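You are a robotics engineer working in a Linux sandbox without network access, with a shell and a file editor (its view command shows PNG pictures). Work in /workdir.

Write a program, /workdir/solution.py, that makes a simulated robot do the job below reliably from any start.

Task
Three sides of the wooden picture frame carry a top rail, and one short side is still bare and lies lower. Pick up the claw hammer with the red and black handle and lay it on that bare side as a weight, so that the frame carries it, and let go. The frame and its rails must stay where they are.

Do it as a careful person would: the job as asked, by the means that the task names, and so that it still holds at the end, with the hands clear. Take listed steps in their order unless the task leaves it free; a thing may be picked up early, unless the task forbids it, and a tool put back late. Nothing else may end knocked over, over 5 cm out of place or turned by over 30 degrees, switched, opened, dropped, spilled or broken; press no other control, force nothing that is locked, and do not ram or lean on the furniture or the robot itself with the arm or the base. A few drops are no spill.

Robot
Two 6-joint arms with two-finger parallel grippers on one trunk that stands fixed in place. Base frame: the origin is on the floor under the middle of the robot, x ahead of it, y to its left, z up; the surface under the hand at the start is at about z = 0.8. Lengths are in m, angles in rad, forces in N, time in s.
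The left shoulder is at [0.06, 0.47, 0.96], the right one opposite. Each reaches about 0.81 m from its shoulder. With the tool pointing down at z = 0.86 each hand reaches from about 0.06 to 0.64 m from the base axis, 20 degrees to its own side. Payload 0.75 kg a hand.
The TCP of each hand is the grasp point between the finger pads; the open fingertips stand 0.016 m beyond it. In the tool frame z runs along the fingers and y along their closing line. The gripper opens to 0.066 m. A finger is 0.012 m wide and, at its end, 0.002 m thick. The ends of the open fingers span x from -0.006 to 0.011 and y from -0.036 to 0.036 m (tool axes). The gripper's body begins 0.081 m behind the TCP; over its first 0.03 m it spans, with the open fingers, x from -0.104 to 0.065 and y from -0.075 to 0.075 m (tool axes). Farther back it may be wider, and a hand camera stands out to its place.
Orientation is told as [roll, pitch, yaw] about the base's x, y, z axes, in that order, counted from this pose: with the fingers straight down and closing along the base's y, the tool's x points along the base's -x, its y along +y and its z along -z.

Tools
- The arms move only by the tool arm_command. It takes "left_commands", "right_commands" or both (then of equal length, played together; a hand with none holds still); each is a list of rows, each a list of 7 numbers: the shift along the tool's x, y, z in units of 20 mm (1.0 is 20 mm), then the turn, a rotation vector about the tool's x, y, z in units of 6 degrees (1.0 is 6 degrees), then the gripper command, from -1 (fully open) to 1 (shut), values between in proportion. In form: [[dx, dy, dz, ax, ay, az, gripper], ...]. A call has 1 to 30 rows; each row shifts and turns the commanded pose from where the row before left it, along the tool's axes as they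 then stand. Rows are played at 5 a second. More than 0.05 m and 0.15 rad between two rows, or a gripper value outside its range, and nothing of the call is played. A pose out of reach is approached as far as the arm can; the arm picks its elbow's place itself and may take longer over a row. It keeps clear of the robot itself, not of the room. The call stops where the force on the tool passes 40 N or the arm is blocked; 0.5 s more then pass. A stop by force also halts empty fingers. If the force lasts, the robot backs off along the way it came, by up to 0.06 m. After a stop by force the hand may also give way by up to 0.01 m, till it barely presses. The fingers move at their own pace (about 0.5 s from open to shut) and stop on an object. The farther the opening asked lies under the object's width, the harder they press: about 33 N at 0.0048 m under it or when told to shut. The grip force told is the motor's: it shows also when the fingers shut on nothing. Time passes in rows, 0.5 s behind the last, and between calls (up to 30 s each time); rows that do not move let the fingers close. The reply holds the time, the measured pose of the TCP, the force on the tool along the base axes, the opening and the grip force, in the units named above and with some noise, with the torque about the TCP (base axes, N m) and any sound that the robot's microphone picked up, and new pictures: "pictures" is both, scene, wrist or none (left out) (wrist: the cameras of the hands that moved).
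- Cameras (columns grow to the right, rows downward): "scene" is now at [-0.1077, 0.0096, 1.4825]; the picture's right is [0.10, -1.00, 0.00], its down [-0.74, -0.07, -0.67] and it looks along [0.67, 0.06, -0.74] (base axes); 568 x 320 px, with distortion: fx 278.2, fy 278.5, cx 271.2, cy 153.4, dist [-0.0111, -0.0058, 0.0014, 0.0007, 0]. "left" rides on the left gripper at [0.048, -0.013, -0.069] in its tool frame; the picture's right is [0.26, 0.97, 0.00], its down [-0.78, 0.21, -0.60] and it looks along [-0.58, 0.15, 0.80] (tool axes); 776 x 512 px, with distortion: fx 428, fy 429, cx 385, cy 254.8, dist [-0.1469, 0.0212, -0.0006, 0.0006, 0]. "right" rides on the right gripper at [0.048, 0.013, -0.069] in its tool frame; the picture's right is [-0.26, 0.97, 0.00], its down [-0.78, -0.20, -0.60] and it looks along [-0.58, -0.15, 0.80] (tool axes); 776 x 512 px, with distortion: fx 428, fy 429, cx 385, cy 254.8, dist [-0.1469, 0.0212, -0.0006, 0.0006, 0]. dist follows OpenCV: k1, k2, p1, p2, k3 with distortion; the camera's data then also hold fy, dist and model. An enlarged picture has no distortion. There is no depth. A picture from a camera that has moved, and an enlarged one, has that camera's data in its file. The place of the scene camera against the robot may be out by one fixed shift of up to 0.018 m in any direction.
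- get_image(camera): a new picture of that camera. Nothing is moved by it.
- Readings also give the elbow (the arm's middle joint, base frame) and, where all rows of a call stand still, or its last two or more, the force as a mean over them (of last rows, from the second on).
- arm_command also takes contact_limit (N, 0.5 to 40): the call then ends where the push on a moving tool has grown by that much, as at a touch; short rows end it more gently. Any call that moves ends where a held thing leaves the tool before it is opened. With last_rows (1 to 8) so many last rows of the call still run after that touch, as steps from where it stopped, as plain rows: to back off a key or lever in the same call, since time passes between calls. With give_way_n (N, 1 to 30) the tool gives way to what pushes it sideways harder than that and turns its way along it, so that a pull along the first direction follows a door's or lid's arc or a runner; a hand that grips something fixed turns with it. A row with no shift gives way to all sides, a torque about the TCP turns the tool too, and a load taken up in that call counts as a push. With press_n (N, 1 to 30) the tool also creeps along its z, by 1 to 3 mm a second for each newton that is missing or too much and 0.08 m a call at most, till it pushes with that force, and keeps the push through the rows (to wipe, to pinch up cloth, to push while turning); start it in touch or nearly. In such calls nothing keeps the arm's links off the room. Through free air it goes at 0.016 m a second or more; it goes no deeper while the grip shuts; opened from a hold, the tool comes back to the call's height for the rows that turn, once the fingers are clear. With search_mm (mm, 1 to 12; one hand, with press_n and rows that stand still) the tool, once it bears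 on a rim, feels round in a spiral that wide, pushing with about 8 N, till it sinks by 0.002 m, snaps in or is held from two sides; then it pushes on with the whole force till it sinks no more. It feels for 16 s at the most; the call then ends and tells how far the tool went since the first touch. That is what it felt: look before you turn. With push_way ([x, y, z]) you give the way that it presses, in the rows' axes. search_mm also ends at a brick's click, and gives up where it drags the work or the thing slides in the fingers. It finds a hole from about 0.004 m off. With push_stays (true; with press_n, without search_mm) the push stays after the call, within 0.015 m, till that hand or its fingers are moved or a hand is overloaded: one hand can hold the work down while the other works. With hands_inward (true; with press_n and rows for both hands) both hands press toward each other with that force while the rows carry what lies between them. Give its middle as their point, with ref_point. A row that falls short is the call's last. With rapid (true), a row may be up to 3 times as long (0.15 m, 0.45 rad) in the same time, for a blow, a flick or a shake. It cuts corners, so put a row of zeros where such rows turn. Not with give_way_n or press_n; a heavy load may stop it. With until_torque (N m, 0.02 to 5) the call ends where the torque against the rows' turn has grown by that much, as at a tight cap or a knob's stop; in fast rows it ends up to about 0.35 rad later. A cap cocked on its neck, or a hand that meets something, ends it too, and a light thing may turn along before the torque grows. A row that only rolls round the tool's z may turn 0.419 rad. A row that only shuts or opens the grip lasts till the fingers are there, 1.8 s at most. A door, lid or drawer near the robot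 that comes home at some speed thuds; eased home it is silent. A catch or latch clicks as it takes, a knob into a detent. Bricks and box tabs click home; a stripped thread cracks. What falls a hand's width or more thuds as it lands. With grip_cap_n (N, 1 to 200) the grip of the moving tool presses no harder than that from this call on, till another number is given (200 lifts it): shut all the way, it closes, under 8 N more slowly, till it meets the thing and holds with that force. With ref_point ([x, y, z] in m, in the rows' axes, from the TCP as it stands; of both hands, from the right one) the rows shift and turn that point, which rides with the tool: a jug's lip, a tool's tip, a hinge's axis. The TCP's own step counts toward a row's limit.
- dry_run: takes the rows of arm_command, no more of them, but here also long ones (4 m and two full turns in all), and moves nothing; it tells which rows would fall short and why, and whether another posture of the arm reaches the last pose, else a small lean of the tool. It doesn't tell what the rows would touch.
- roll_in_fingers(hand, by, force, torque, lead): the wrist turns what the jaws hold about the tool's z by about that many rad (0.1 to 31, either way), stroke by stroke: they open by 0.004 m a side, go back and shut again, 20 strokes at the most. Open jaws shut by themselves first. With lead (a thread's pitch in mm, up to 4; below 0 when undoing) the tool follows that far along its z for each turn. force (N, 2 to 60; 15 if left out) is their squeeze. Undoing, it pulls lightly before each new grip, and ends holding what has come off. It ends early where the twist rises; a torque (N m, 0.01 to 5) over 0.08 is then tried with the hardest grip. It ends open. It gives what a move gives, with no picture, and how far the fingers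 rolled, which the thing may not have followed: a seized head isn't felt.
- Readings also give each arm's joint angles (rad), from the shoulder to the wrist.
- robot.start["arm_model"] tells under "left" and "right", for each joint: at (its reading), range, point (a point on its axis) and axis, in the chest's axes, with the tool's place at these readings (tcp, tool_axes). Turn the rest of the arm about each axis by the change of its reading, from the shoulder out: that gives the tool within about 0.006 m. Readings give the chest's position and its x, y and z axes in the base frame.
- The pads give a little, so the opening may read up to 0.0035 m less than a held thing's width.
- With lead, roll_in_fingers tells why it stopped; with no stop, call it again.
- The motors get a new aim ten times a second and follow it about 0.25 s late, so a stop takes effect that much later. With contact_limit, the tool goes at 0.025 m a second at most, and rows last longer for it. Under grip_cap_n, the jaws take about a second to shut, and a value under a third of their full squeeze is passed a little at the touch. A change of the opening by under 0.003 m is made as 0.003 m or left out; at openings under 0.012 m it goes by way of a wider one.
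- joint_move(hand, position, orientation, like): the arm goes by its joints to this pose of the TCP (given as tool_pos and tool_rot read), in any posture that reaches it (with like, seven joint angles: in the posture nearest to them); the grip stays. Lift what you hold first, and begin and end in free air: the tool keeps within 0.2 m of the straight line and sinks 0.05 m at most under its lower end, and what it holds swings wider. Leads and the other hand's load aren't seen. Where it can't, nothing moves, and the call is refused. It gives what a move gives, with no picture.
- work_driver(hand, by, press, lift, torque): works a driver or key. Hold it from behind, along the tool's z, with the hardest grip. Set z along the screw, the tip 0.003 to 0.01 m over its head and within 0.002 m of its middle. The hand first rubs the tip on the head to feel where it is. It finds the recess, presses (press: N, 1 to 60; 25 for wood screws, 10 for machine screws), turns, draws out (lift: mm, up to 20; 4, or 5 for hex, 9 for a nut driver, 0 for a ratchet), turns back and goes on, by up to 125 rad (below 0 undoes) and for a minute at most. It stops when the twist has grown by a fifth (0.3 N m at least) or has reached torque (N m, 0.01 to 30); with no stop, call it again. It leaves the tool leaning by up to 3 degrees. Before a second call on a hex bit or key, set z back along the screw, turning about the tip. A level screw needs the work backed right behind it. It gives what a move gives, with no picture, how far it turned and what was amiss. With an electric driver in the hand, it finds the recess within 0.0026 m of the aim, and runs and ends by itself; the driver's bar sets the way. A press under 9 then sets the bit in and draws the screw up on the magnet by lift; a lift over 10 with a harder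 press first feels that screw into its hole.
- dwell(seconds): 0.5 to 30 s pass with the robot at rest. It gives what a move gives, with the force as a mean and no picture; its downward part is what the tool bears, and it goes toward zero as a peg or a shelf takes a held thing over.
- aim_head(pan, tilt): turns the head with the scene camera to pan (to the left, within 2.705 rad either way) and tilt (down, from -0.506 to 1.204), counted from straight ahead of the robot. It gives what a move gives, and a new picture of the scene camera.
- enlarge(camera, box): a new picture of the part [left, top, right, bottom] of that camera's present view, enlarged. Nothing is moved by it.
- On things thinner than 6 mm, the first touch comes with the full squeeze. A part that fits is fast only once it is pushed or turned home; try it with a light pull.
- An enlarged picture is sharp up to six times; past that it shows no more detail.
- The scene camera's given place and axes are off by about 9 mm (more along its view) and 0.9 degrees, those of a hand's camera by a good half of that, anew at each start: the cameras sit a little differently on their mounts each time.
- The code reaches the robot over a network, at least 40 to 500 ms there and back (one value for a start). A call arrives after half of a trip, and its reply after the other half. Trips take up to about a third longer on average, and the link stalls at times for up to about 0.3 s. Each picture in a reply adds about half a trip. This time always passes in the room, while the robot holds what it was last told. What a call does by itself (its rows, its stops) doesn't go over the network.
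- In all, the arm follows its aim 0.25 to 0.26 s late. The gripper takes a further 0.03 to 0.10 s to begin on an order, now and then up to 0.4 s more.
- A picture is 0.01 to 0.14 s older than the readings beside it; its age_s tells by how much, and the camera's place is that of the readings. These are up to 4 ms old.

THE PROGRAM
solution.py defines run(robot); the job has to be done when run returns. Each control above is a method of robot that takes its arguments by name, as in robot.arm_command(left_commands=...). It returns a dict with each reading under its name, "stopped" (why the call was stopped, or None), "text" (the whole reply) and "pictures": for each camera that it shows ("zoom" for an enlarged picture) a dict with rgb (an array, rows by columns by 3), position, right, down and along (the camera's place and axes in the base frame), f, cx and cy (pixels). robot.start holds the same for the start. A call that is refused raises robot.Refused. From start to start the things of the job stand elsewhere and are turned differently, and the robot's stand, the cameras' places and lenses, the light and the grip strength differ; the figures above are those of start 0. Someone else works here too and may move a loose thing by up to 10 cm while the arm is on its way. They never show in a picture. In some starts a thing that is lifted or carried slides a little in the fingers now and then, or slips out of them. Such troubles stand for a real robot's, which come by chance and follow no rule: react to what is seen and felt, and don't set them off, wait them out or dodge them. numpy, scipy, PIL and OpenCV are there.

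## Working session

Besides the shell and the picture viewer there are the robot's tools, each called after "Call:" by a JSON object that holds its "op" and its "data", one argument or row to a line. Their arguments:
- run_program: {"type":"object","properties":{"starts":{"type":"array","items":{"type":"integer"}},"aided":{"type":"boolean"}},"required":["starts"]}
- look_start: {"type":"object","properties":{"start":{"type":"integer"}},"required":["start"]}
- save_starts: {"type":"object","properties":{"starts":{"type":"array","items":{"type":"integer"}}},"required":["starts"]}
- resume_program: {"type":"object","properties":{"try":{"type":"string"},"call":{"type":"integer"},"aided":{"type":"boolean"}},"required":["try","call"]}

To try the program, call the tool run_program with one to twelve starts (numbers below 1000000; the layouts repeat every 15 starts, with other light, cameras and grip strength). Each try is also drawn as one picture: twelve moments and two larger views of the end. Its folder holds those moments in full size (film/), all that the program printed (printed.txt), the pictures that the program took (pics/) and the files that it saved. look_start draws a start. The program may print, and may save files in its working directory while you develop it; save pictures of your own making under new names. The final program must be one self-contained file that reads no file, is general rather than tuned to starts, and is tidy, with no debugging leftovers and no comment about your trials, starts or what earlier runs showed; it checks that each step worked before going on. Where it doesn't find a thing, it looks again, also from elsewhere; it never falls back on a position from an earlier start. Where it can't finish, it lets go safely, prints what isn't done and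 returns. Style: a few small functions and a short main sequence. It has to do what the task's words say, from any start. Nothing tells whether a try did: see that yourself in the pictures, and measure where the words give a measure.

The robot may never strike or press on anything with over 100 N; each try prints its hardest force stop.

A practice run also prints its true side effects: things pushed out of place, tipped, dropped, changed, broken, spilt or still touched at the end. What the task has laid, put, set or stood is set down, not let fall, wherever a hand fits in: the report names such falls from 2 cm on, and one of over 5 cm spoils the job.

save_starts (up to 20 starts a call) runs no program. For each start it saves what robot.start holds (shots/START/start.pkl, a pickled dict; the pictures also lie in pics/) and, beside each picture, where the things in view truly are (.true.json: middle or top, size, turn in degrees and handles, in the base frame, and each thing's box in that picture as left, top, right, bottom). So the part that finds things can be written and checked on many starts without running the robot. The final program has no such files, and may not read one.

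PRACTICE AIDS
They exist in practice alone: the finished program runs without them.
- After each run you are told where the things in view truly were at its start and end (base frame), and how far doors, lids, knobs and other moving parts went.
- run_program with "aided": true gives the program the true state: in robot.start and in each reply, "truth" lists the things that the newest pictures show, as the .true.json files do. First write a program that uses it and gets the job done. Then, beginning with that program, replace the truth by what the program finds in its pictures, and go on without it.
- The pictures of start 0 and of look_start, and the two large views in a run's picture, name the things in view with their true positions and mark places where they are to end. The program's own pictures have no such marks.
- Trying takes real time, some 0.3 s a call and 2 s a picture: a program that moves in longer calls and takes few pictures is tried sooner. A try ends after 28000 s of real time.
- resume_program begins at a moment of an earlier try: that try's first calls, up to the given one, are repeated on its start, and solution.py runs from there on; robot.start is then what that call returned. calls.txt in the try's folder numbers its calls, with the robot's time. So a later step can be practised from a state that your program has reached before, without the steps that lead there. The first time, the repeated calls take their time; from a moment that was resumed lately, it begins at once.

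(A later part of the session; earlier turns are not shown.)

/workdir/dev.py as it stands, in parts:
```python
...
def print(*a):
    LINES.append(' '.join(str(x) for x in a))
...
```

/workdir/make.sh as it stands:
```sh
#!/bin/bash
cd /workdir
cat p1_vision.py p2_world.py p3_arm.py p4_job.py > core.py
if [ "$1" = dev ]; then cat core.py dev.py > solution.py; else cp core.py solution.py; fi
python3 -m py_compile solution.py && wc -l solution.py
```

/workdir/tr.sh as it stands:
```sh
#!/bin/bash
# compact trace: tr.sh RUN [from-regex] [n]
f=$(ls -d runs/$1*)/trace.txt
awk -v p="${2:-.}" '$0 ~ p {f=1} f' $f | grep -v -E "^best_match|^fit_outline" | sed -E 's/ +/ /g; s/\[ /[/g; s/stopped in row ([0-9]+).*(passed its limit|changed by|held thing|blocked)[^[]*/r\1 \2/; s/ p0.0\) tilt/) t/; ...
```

Call:
{"op": "run_program", "data": {
  "starts": [308,309,310,311,312,313,314,315],
  "aided": true
}}

```text
start 308: the program ran to its end; ended at 156 s after 114 calls; force stops 0; side effects: none; picture: runs/029_start308/film.png
truly, at the start (base frame, m): claw hammer middle [0.458, -0.217, 0.813], turned -81.0 degrees; frame front side top [0.271, 0.216, 0.813], turned -92.0 degrees; long mitred rail middle [0.513, 0.015, 0.819], turned -2.0 degrees; picture frame middle [0.526, 0.205, 0.806], turned -90.0 degrees; sheet sander switch middle [0.531, -0.563, 0.969], slid to 0.0 (shut 0.0, open 0.01); long mitred rail middle [0.538, 0.393, 0.819], turned 177.0 degrees; front paper clamp middle [0.581, -0.46, 0.819], turned to -0.0 degrees (shut 0.0, open 70.0); sheet sander middle [0.525, -0.57, 0.883], turned 52.0 degrees; pliers middle [0.284, -0.57, 0.808], turned -52.0 degrees
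truly, at the end (base frame, m): claw hammer middle [0.27, 0.242, 0.826], turned -80.0 degrees; frame front side top [0.271, 0.216, 0.813], turned -92.0 degrees; sheet sander switch middle [0.531, -0.563, 0.969], slid to 0.0 (shut 0.0, open 0.01); pliers middle [0.284, -0.57, 0.808], turned -52.0 degrees; knotty offcut middle [0.27, 0.555, 0.806], turned -89.0 degrees; belt sander plug middle [0.343, 0.657, 0.812], turned 162.0 degrees; rear paper clamp middle [0.469, -0.603, 0.819], turned to -0.0 degrees (shut 0.0, open 70.0); sheet sander middle [0.525, -0.57, 0.883], turned 52.0 degrees; belt sander cord middle [0.46, 0.731, 0.809]; black dust bag middle [0.266, 0.842, 0.819]; long mitred rail middle [0.538, 0.393, 0.819], turned 177.0 degrees; front paper clamp middle [0.581, -0.46, 0.819], turned to -0.0 degrees (shut 0.0, open 70.0)
truly, parts that move: sheet sander switch slides from 0 (shut) to 10 (open) mm: 0 at the start, 0 to 0 on the way, 0 at the end; front paper clamp turns from 0 (shut) to 70 (open) degrees: -0 at the start, -0 to -0 on the way, -0 at the end; rear paper clamp turns from 0 (shut) to 70 (open) degrees: -0 at the start, -0 to -0 on the way, -0 at the end
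Done: the hammer lies on the frame's bare side.
FINAL (53 -63 13 y-78.0 p0.0) clear [42.9 14.4 63.5 26.  19.8 32.8 54. ] TRUE (282 153 826 y-80.0 p0.0) tilt 1 z[0.811, 0.841]

start 309: the program ran to its end; ended at 174 s after 140 calls; force stops 0; side effects: none; picture: runs/029_start309/film.png
truly, at the start (base frame, m): claw hammer middle [0.363, -0.282, 0.813], turned -123.0 degrees; frame front side top [0.321, 0.166, 0.813], turned -92.0 degrees; sheet sander switch middle [0.581, -0.613, 0.969], slid to 0.0 (shut 0.0, open 0.01); pliers middle [0.334, -0.62, 0.808], turned -52.0 degrees; front paper clamp middle [0.631, -0.51, 0.819], turned to -0.0 degrees (shut 0.0, open 70.0); long mitred rail middle [0.563, -0.035, 0.819], turned -2.0 degrees; sheet sander middle [0.575, -0.62, 0.883], turned 52.0 degrees; rear paper clamp middle [0.519, -0.653, 0.819], turned to -0.0 degrees (shut 0.0, open 70.0); picture frame middle [0.576, 0.155, 0.806], turned -90.0 degrees; pencil middle [0.772, -0.35, 0.804], turned -90.0 degrees
truly, at the end (base frame, m): claw hammer middle [0.313, 0.147, 0.826], turned 78.0 degrees; frame front side top [0.321, 0.166, 0.813], turned -92.0 degrees; pliers middle [0.334, -0.62, 0.808], turned -52.0 degrees; knotty offcut middle [0.32, 0.505, 0.806], turned -89.0 degrees; belt sander plug middle [0.393, 0.607, 0.812], turned 162.0 degrees; sheet sander switch middle [0.581, -0.613, 0.969], slid to 0.0 (shut 0.0, open 0.01); black dust bag middle [0.316, 0.792, 0.819]; rear paper clamp middle [0.519, -0.653, 0.819], turned to -0.0 degrees (shut 0.0, open 70.0); sheet sander middle [0.575, -0.62, 0.883], turned 52.0 degrees; belt sander cord middle [0.51, 0.681, 0.809]
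truly, parts that move: sheet sander switch slides from 0 (shut) to 10 (open) mm: 0 at the start, 0 to 0 on the way, 0 at the end; front paper clamp turns from 0 (shut) to 70 (open) degrees: -0 at the start, -0 to -0 on the way, -0 at the end; rear paper clamp turns from 0 (shut) to 70 (open) degrees: -0 at the start, -0 to -0 on the way, -0 at the end
Done: the hammer lies on the frame's bare side.
FINAL (52 69 13 y80.0 p0.0) clear [12.8 40.6 79.  32.  14.8 18.6 25.3] TRUE (335 234 826 y78.0 p0.0) tilt 1 z[0.811, 0.841]

start 310: the program ran to its end; ended at 270 s after 199 calls; force stops 0; side effects: none; picture: runs/029_start310/film.png
truly, at the start (base frame, m): claw hammer middle [0.475, -0.124, 0.813], turned -3.0 degrees; frame front side top [0.271, 0.216, 0.813], turned -92.0 degrees; long mitred rail middle [0.513, 0.015, 0.819], turned -2.0 degrees; picture frame middle [0.526, 0.205, 0.806], turned -90.0 degrees; long mitred rail middle [0.538, 0.393, 0.819], turned 177.0 degrees
truly, at the end (base frame, m): claw hammer middle [0.26, 0.198, 0.826], turned 76.0 degrees; frame front side top [0.271, 0.216, 0.813], turned -92.0 degrees; sheet sander switch middle [0.531, -0.563, 0.969], slid to 0.0 (shut 0.0, open 0.01); pliers middle [0.285, -0.57, 0.808], turned -52.0 degrees; knotty offcut middle [0.27, 0.555, 0.806], turned -89.0 degrees; belt sander plug middle [0.343, 0.658, 0.812], turned 162.0 degrees; rear paper clamp middle [0.47, -0.603, 0.819], turned to -0.0 degrees (shut 0.0, open 70.0); sheet sander middle [0.525, -0.57, 0.883], turned 52.0 degrees; belt sander cord middle [0.46, 0.731, 0.809]; black dust bag middle [0.266, 0.842, 0.819]; long mitred rail middle [0.538, 0.393, 0.819], turned 177.0 degrees; front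 paper clamp middle [0.581, -0.46, 0.819], turned to -0.0 degrees (shut 0.0, open 70.0)
truly, parts that move: rear paper clamp turns from 0 (shut) to 70 (open) degrees: -0 at the start, -0 to -0 on the way, -0 at the end; front paper clamp turns from 0 (shut) to 70 (open) degrees: -0 at the start, -0 to -0 on the way, -0 at the end; sheet sander switch slides from 0 (shut) to 10 (open) mm: 0 at the start, 0 to 0 on the way, 0 at the end
Looking again: the hammer has slid in the fingers.
Looking again: the hammer slipped out of the fingers.
Done: the hammer lies on the frame's bare side.
FINAL (52 69 13 y78.0 p0.0) clear [19.9 48.4 76.  29.6 13.7 19.9 28. ] TRUE (285 284 826 y76.0 p0.0) tilt 1 z[0.811, 0.841]

start 311: the program ran to its end; ended at 253 s after 168 calls; force stops 0; side effects: none; picture: runs/029_start311/film.png
truly, at the start (base frame, m): claw hammer middle [0.513, -0.171, 0.813], turned 6.0 degrees; frame front side top [0.271, 0.216, 0.813], turned -92.0 degrees; long mitred rail middle [0.513, 0.015, 0.819], turned -2.0 degrees; picture frame middle [0.526, 0.205, 0.806], turned -90.0 degrees; long mitred rail middle [0.538, 0.393, 0.819], turned 177.0 degrees; front paper clamp middle [0.581, -0.46, 0.819], turned to -0.0 degrees (shut 0.0, open 70.0); sheet sander switch middle [0.531, -0.563, 0.969], slid to 0.0 (shut 0.0, open 0.01); sheet sander middle [0.525, -0.57, 0.883], turned 52.0 degrees; pencil middle [0.723, -0.3, 0.804], turned -90.0 degrees; pliers middle [0.285, -0.57, 0.808], turned -52.0 degrees
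truly, at the end (base frame, m): claw hammer middle [0.258, 0.196, 0.826], turned 75.0 degrees; frame front side top [0.271, 0.216, 0.813], turned -92.0 degrees; sheet sander switch middle [0.531, -0.563, 0.969], slid to 0.0 (shut 0.0, open 0.01); pliers middle [0.285, -0.57, 0.808], turned -52.0 degrees; knotty offcut middle [0.27, 0.555, 0.806], turned -89.0 degrees; belt sander plug middle [0.343, 0.658, 0.812], turned 162.0 degrees; rear paper clamp middle [0.47, -0.603, 0.819], turned to -0.0 degrees (shut 0.0, open 70.0); sheet sander middle [0.525, -0.57, 0.883], turned 52.0 degrees; belt sander cord middle [0.46, 0.731, 0.809]; black dust bag middle [0.266, 0.842, 0.819]; long mitred rail middle [0.538, 0.393, 0.819], turned 177.0 degrees; front paper clamp middle [0.581, -0.46, 0.819], turned to -0.0 degrees (shut 0.0, open 70.0)
truly, parts that move: front paper clamp turns from 0 (shut) to 70 (open) degrees: -0 at the start, -0 to -0 on the way, -0 at the end; sheet sander switch slides from 0 (shut) to 10 (open) mm: 0 at the start, 0 to 0 on the way, 0 at the end; rear paper clamp turns from 0 (shut) to 70 (open) degrees: -0 at the start, -0 to -0 on the way, -0 at the end
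Done: the hammer lies on the frame's bare side.
FINAL (51 66 13 y77.0 p0.0) clear [22.  50.8 76.6 30.5 16.4 23.2 31.9] TRUE (285 282 826 y75.0 p0.0) tilt 1 z[0.811, 0.841]

start 312: the program ran to its end; ended at 215 s after 147 calls; force stops 0; side effects: none; picture: runs/029_start312/film.png
truly, at the start (base frame, m): claw hammer middle [0.448, -0.161, 0.813], turned 4.0 degrees; frame front side top [0.271, 0.216, 0.813], turned -92.0 degrees; long mitred rail middle [0.513, 0.015, 0.819], turned -2.0 degrees; picture frame middle [0.526, 0.205, 0.806], turned -90.0 degrees
truly, at the end (base frame, m): claw hammer middle [0.259, 0.196, 0.826], turned 76.0 degrees; frame front side top [0.271, 0.216, 0.813], turned -92.0 degrees; sheet sander switch middle [0.531, -0.563, 0.969], slid to 0.0 (shut 0.0, open 0.01); pliers middle [0.284, -0.57, 0.808], turned -52.0 degrees; knotty offcut middle [0.27, 0.555, 0.806], turned -89.0 degrees; belt sander plug middle [0.343, 0.657, 0.812], turned 162.0 degrees; rear paper clamp middle [0.469, -0.603, 0.819], turned to -0.0 degrees (shut 0.0, open 70.0); sheet sander middle [0.525, -0.57, 0.883], turned 52.0 degrees; belt sander cord middle [0.46, 0.731, 0.809]; black dust bag middle [0.266, 0.842, 0.819]; long mitred rail middle [0.538, 0.393, 0.819], turned 177.0 degrees; front paper clamp middle [0.581, -0.46, 0.819], turned to -0.0 degrees (shut 0.0, open 70.0)
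truly, parts that move: rear paper clamp turns from 0 (shut) to 70 (open) degrees: -0 at the start, -0 to -0 on the way, -0 at the end; front paper clamp turns from 0 (shut) to 70 (open) degrees: -0 at the start, -0 to -0 on the way, -0 at the end; sheet sander switch slides from 0 (shut) to 10 (open) mm: 0 at the start, 0 to 0 on the way, 0 at the end
Done: the hammer lies on the frame's bare side.
FINAL (51 67 13 y78.0 p0.0) clear [19.1 47.6 78.1 31.7 15.7 21.9 30. ] TRUE (284 282 826 y76.0 p0.0) tilt 1 z[0.811, 0.841]

start 313: the program ran to its end; ended at 108 s after 73 calls; force stops 0; side effects: none; picture: runs/029_start313/film.png
truly, at the start (base frame, m): claw hammer middle [0.479, -0.292, 0.813], turned -91.0 degrees; frame front side top [0.271, 0.166, 0.813], turned -92.0 degrees; long mitred rail middle [0.513, -0.035, 0.819], turned -2.0 degrees; picture frame middle [0.526, 0.155, 0.806], turned -90.0 degrees; long mitred rail middle [0.538, 0.343, 0.819], turned 177.0 degrees; sheet sander switch middle [0.531, -0.613, 0.969], slid to 0.0 (shut 0.0, open 0.01); pliers middle [0.284, -0.62, 0.808], turned -52.0 degrees; sheet sander middle [0.525, -0.62, 0.883], turned 52.0 degrees
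truly, at the end (base frame, m): claw hammer middle [0.274, 0.193, 0.826], turned -82.0 degrees; frame front side top [0.271, 0.166, 0.813], turned -92.0 degrees; sheet sander switch middle [0.531, -0.613, 0.969], slid to 0.0 (shut 0.0, open 0.01); pliers middle [0.284, -0.62, 0.808], turned -52.0 degrees; knotty offcut middle [0.27, 0.505, 0.806], turned -89.0 degrees; belt sander plug middle [0.343, 0.607, 0.812], turned 162.0 degrees; sheet sander middle [0.525, -0.62, 0.883], turned 52.0 degrees; rear paper clamp middle [0.469, -0.653, 0.819], turned to -0.0 degrees (shut 0.0, open 70.0); belt sander cord middle [0.46, 0.681, 0.809]; black dust bag middle [0.266, 0.792, 0.819]; front paper clamp middle [0.581, -0.51, 0.819], turned to -0.0 degrees (shut 0.0, open 70.0); plain offcut middle [0.583, 0.652, 0.807], turned 176.0 degrees; long mitred rail middle [0.538, 0.343, 0.819], turned 177.0 degrees
truly, parts that move: sheet sander switch slides from 0 (shut) to 10 (open) mm: 0 at the start, 0 to 0 on the way, 0 at the end; rear paper clamp turns from 0 (shut) to 70 (open) degrees: -0 at the start, -0 to -0 on the way, -0 at the end; front paper clamp turns from 0 (shut) to 70 (open) degrees: -0 at the start, -0 to -0 on the way, -0 at the end
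Done: the hammer lies on the frame's bare side.
FINAL (54 -62 13 y-80.0 p0.0) clear [34.2  6.4 61.5 25.2 20.  34.9 57.3] TRUE (283 103 826 y-82.0 p0.0) tilt 1 z[0.811, 0.841]

start 314: the program ran to its end; ended at 208 s after 145 calls; force stops 0; side effects: none; picture: runs/029_start314/film.png
truly, at the start (base frame, m): claw hammer middle [0.494, -0.167, 0.813], turned -2.0 degrees; frame front side top [0.271, 0.216, 0.813], turned -92.0 degrees; pliers middle [0.284, -0.57, 0.808], turned -52.0 degrees; rear paper clamp middle [0.469, -0.603, 0.819], turned to -0.0 degrees (shut 0.0, open 70.0); sheet sander switch middle [0.531, -0.563, 0.969], slid to 0.0 (shut 0.0, open 0.01); picture frame middle [0.526, 0.205, 0.806], turned -90.0 degrees; long mitred rail middle [0.513, 0.015, 0.819], turned -2.0 degrees; sheet sander middle [0.525, -0.57, 0.883], turned 52.0 degrees; long mitred rail middle [0.538, 0.393, 0.819], turned 177.0 degrees; front paper clamp middle [0.581, -0.46, 0.819], turned to -0.0 degrees (shut 0.0, open 70.0)
truly, at the end (base frame, m): claw hammer middle [0.257, 0.191, 0.826], turned 75.0 degrees; frame front side top [0.271, 0.216, 0.813], turned -92.0 degrees; sheet sander switch middle [0.531, -0.563, 0.969], slid to 0.0 (shut 0.0, open 0.01); pliers middle [0.284, -0.57, 0.808], turned -52.0 degrees; knotty offcut middle [0.27, 0.555, 0.806], turned -89.0 degrees; belt sander plug middle [0.343, 0.657, 0.812], turned 162.0 degrees; rear paper clamp middle [0.469, -0.603, 0.819], turned to -0.0 degrees (shut 0.0, open 70.0); sheet sander middle [0.525, -0.57, 0.883], turned 52.0 degrees; belt sander cord middle [0.46, 0.731, 0.809]; black dust bag middle [0.266, 0.842, 0.819]; long mitred rail middle [0.538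, 0.393, 0.819], turned 177.0 degrees; front paper clamp middle [0.581, -0.46, 0.819], turned to -0.0 degrees (shut 0.0, open 70.0)
truly, parts that move: rear paper clamp turns from 0 (shut) to 70 (open) degrees: -0 at the start, -0 to -0 on the way, -0 at the end; sheet sander switch slides from 0 (shut) to 10 (open) mm: 0 at the start, 0 to 0 on the way, 0 at the end; front paper clamp turns from 0 (shut) to 70 (open) degrees: -0 at the start, -0 to -0 on the way, -0 at the end
Done: the hammer lies on the frame's bare side.
FINAL (51 61 13 y77.0 p0.0) clear [19.  47.9 80.7 34.6 21.4 28.2 37. ] TRUE (284 277 826 y75.0 p0.0) tilt 1 z[0.811, 0.841]

start 315: the program ran to its end; ended at 188 s after 149 calls; force stops 0; side effects: none; picture: runs/029_start315/film.png
truly, at the start (base frame, m): claw hammer middle [0.38, -0.235, 0.813], turned -144.0 degrees; frame front side top [0.321, 0.216, 0.813], turned -92.0 degrees; long mitred rail middle [0.563, 0.015, 0.819], turned -2.0 degrees; pliers middle [0.334, -0.57, 0.808], turned -52.0 degrees; sheet sander switch middle [0.581, -0.563, 0.969], slid to 0.0 (shut 0.0, open 0.01); picture frame middle [0.576, 0.205, 0.806], turned -90.0 degrees; front paper clamp middle [0.631, -0.46, 0.819], turned to -0.0 degrees (shut 0.0, open 70.0); sheet sander middle [0.575, -0.57, 0.883], turned 52.0 degrees
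truly, at the end (base frame, m): claw hammer middle [0.302, 0.193, 0.826], turned 75.0 degrees; frame front side top [0.321, 0.215, 0.813], turned -92.0 degrees; pliers middle [0.334, -0.57, 0.808], turned -52.0 degrees; knotty offcut middle [0.32, 0.555, 0.806], turned -89.0 degrees; sheet sander switch middle [0.581, -0.563, 0.969], slid to 0.0 (shut 0.0, open 0.01); belt sander plug middle [0.393, 0.657, 0.812], turned 162.0 degrees; rear paper clamp middle [0.519, -0.603, 0.819], turned to -0.0 degrees (shut 0.0, open 70.0); sheet sander middle [0.575, -0.57, 0.883], turned 52.0 degrees; black dust bag middle [0.316, 0.842, 0.819]; belt sander cord middle [0.51, 0.731, 0.809]
truly, parts that move: sheet sander switch slides from 0 (shut) to 10 (open) mm: 0 at the start, 0 to 0 on the way, 0 at the end; front paper clamp turns from 0 (shut) to 70 (open) degrees: -0 at the start, -0 to -0 on the way, -0 at the end; rear paper clamp turns from 0 (shut) to 70 (open) degrees: -0 at the start, -0 to -0 on the way, -0 at the end
Done: the hammer lies on the frame's bare side.
FINAL (45 64 13 y77.0 p0.0) clear [24.6 53.5 82.3 36.2 20.3 25.4 34.1] TRUE (329 279 826 y75.0 p0.0) tilt 1 z[0.811, 0.841]
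```

```bash
cd /workdir && for d in runs/029_*; do echo $d; grep -E "^MOVED" $d/trace.txt | cut -c1-150; grep -c "^plan" $d/trace.txt; done; cat > t_miss.py <<'E'
import glob,re,sys,numpy as np
M=[]
for f in sorted(glob.glob(sys.argv[1]+'/trace.txt')):
    L=[l for l in open(f) if not l.startswith(('fit_outline','best_match','MOVED'))]
    for a,b in zip(L,L[1:]):
        if ' CL ' in a and b.startswith('resight_hammer MISS'):
            M.append([0,*map(float,re.findall(r'-?\d+\.?\d*',b.split('MISS')[1])), 'STOP' in a])
M=np.array(M); print(len(M))
for k,n in ((1,'x'),(2,'y'),(3,'z')): print(n, np.round(np.percentile(M[:,k],[0,2,10,50,90,98,100]),1))
print('stopped',M[:,4].mean(), 'retries', np.mean((abs(M[:,1])>6)|(abs(M[:,3])>9)))
E
python3 t_miss.py 'runs/029_*'; python3 t_miss.py 'runs/02[026]_*'; ./tr.sh 029_start315 "plan carry left" 400 | tail -22 | cut -c1-170
```

```text
runs/029_start308
2
runs/029_start309
2
runs/029_start310
5
runs/029_start311
3
runs/029_start312
3
runs/029_start313
1
runs/029_start314
3
runs/029_start315
MOVED frame front side [ 0. -1.  0.] since #109 at #110 ['run', 'run', 'shift_hammer', 'take_hold', 'set_grip']
MOVED long mitred railR [1. 0. 0.] since #109 at #110 ['run', 'run', 'shift_hammer', 'take_hold', 'set_grip']
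3
30
x [-9.  -8.1 -6.6 -1.1  5.6  7.8  8.1]
y [-6.4 -4.8 -3.2 -0.3  1.8  3.   4. ]
z [-14.8 -13.2  -7.3  -1.6   1.6   4.1   4.1]
stopped 0.9333333333333333 retries 0.26666666666666666
59
x [-19.5 -18.6  -5.2  -0.3   3.8   7.3   9. ]
y [-5.7 -4.7 -3.3  0.1  2.9  4.   4.9]
z [-16.6 -10.1  -8.1  -2.2   5.2  14.7  15.1]
stopped 0.7966101694915254 retries 0.1694915254237288
 #128 t165 l 3r p [332.1 277.8 875.6] F [0.6 1.1 -6.9] w21.3 (330 283 872 y75.0) t 1 z[0.855, 0.888]  | err [-1.3 2. 4.7] [-0.1 -0.3 -0.1] D 0.328
watch hammer (328 284 867 y75.5 p0.1) sight [1.7 0. 1.3 -17.2] (330 283 872 y75.0) t 1 z[0.855, 0.888]
locate hammer (328 283 867 y75.3 p0.1) (330 283 872 y75.0) t 1 z[0.855, 0.888]
 #131 t167 l 3r p [336.8 275.4 869.3] F [-2. 1.7 0.4] w21.3 (332 280 866 y76.0) t 1 z[0.85, 0.882]  | err [3.2 -0.6 6.9] [-0.3 -1.1 0.4] D 0.328
watch hammer (333 280 861 y75.8 p-0.0) sight [1.5 0.1 1.2 -17.2] (332 280 866 y76.0) t 1 z[0.85, 0.882]
locate hammer (332 280 861 y75.7 p-0.0) (332 280 866 y76.0) t 1 z[0.85, 0.882]
 #134 t168 l 3r p [335.5 274.8 857.6] F [3.2 0.3 1.2] w21.3 (332 279 854 y75.0) t 1 z[0.837, 0.872]  | err [1.3 -1.6 1.4] [-0.2 -0.3 -0.3] D 0.327
watch hammer (331 279 849 y74.7 p-0.1) sight [1.5 0.1 1.4 -17.2] (332 279 854 y75.0) t 1 z[0.837, 0.872]
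locate hammer (331 280 849 y74.7 p-0.1) (332 279 854 y75.0) t 1 z[0.837, 0.872]
 #137 t170 l 2r p [333.3 275.7 851.5] F [-0.2 -1.5 -0.6] w21.3 (330 280 849 y75.0) t 2 z[0.831, 0.866]  | err [-1. -0.6 -0.9] [-0.1 0.1 -0.3] D 0.324
watch hammer (328 280 843 y74.9 p-0.2) sight [1.1 0. 1.6 -17.1] (330 280 849 y75.0) t 2 z[0.831, 0.866]
 #139 t171 l 2r p [333.8 275.3 843.1] F [2.8 -1.6 2. ] w21.3 (330 280 841 y75.0) t 2 z[0.823, 0.858] 
 #140 t173 l 19r CL p [333.5 275.4 835.3] F [-0.3 -0.7 -1. ] w21.3 (330 279 833 y75.0) t 2 z[0.814, 0.852] STOP r5 changed by
 #141 t174 l 4r p [333.2 275.5 835.5] F [-0.6 -1.3 -0.4] w29.3 (329 279 826 y75.0) t 1 z[0.811, 0.841] 
 #142 t175 l 3r p [333.8 275.7 837.3] F [4.5 -2.5 -9.6] w29.3 (329 279 826 y75.0) t 1 z[0.811, 0.841]  | err [-2.7 1.6 -8.1] [0.8 1.5 0. ] D 0.320
 #143 t177 l 4r p [334.2 275.3 838.8] F [5.7 -2.5 -8. ] w49.4 (329 279 826 y75.0) t 1 z[0.811, 0.841] 
 #144 t180 l 12r p [333. 276.5 947.7] F [0.3 -0.1 -9.8] w49.4 (329 279 826 y75.0) t 1 z[0.811, 0.841] 
 #145 t182 l 4r p [333.2 276.3 948.9] F [-0.5 -0.5 -8.6] w66.1 (329 279 826 y75.0) t 1 z[0.811, 0.841] 
 #146 t186 l 19r p [274.8 548.3 1122.7] F [-7.8 -4.8 -11.1] w66.1 (329 279 826 y75.0) t 1 z[0.811, 0.841]  | err [-5.2 -1.6 2.9] [-1.1 -1.7 -0.2] D 0.427
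survey frame (281 216 813 y-2.7 p0.0) true (281 216 813 y-2.0 p0.0) hammer (324 277 826 y75.1 p0.0) (329 279 826 y75.0) t 1 z[0.811, 0.841]
Done: the hammer lies on the frame's bare side.
FINAL (45 64 13 y77.0 p0.0) clear [24.6 53.5 82.3 36.2 20.3 25.4 34.1] (329 279 826 y75.0) t 1 z[0.811, 0.841]
```

```bash
cd /workdir && ./make.sh && awk 'length>120' solution.py | wc -l && grep -n -i -E "truth|open\(|pickle|debug|trial|start [0-9]" solution.py; python3 -m pyflakes solution.py 2>&1 | head; mkdir -p final2 && cp solution.py p?_*.py final2/ && diff final1/solution.py solution.py
```

```text
838 solution.py
0
216:        def misses(trial):
217:            pixels = view.project(apply(nudged(guess, trial * slack), (start + end) / 2))
220:        change = least_squares(lambda trial: np.r_[np.arcsinh(misses(trial)[seen]), trial], change, max_nfev=30).x
python3.13: No module named pyflakes
547,548c547,548
<     def take_weight(self, angle):
<         """Raise the shoulder alone: it lags most, and a straight lift would first drag the load inward."""
---
>     def raise_shoulder(self, angle):
>         """Lift by the shoulder alone: it lags most, so a straight lift would first drag the hand inward."""
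561a562,564
>     def open_to(self, width):
>         self.set_grip(max(OPEN, 1 - 2 * width / FULL_OPENING))
> 
734a738,743
> def opening_for(grasp):
>     """Just enough room to pass the handle: a fingertip farther out may drop over an edge of the frame and pull it."""
>     xs, half_widths, _ = np.vstack([GRIP, SHAFT]).T
>     return 2 * (np.interp(grasp[0, 3], xs, half_widths) + 0.009)
> 
> 
744a754
>             arm.open_to(opening_for(grasp))
761c771
<     load.arm.take_weight(0.03)
---
>     load.arm.raise_shoulder(0.03)
768c778
<     arm.take_weight(0.06)
---
>     arm.raise_shoulder(0.06)
784c794
<     """Open the fingers, at first no wider than needed, and take the hand straight up."""
---
>     """Loosen the fingers, ease their tips off the wood lest they sweep it along, then open them and lift the hand."""
786c796,798
<         arm.set_grip(max(OPEN, 1 - 2 * (arm.width + 0.028) / FULL_OPENING))
---
>         arm.open_to(arm.width + 0.008)
>         arm.raise_shoulder(0.03)
>         arm.open_to(arm.width + 0.02)
```

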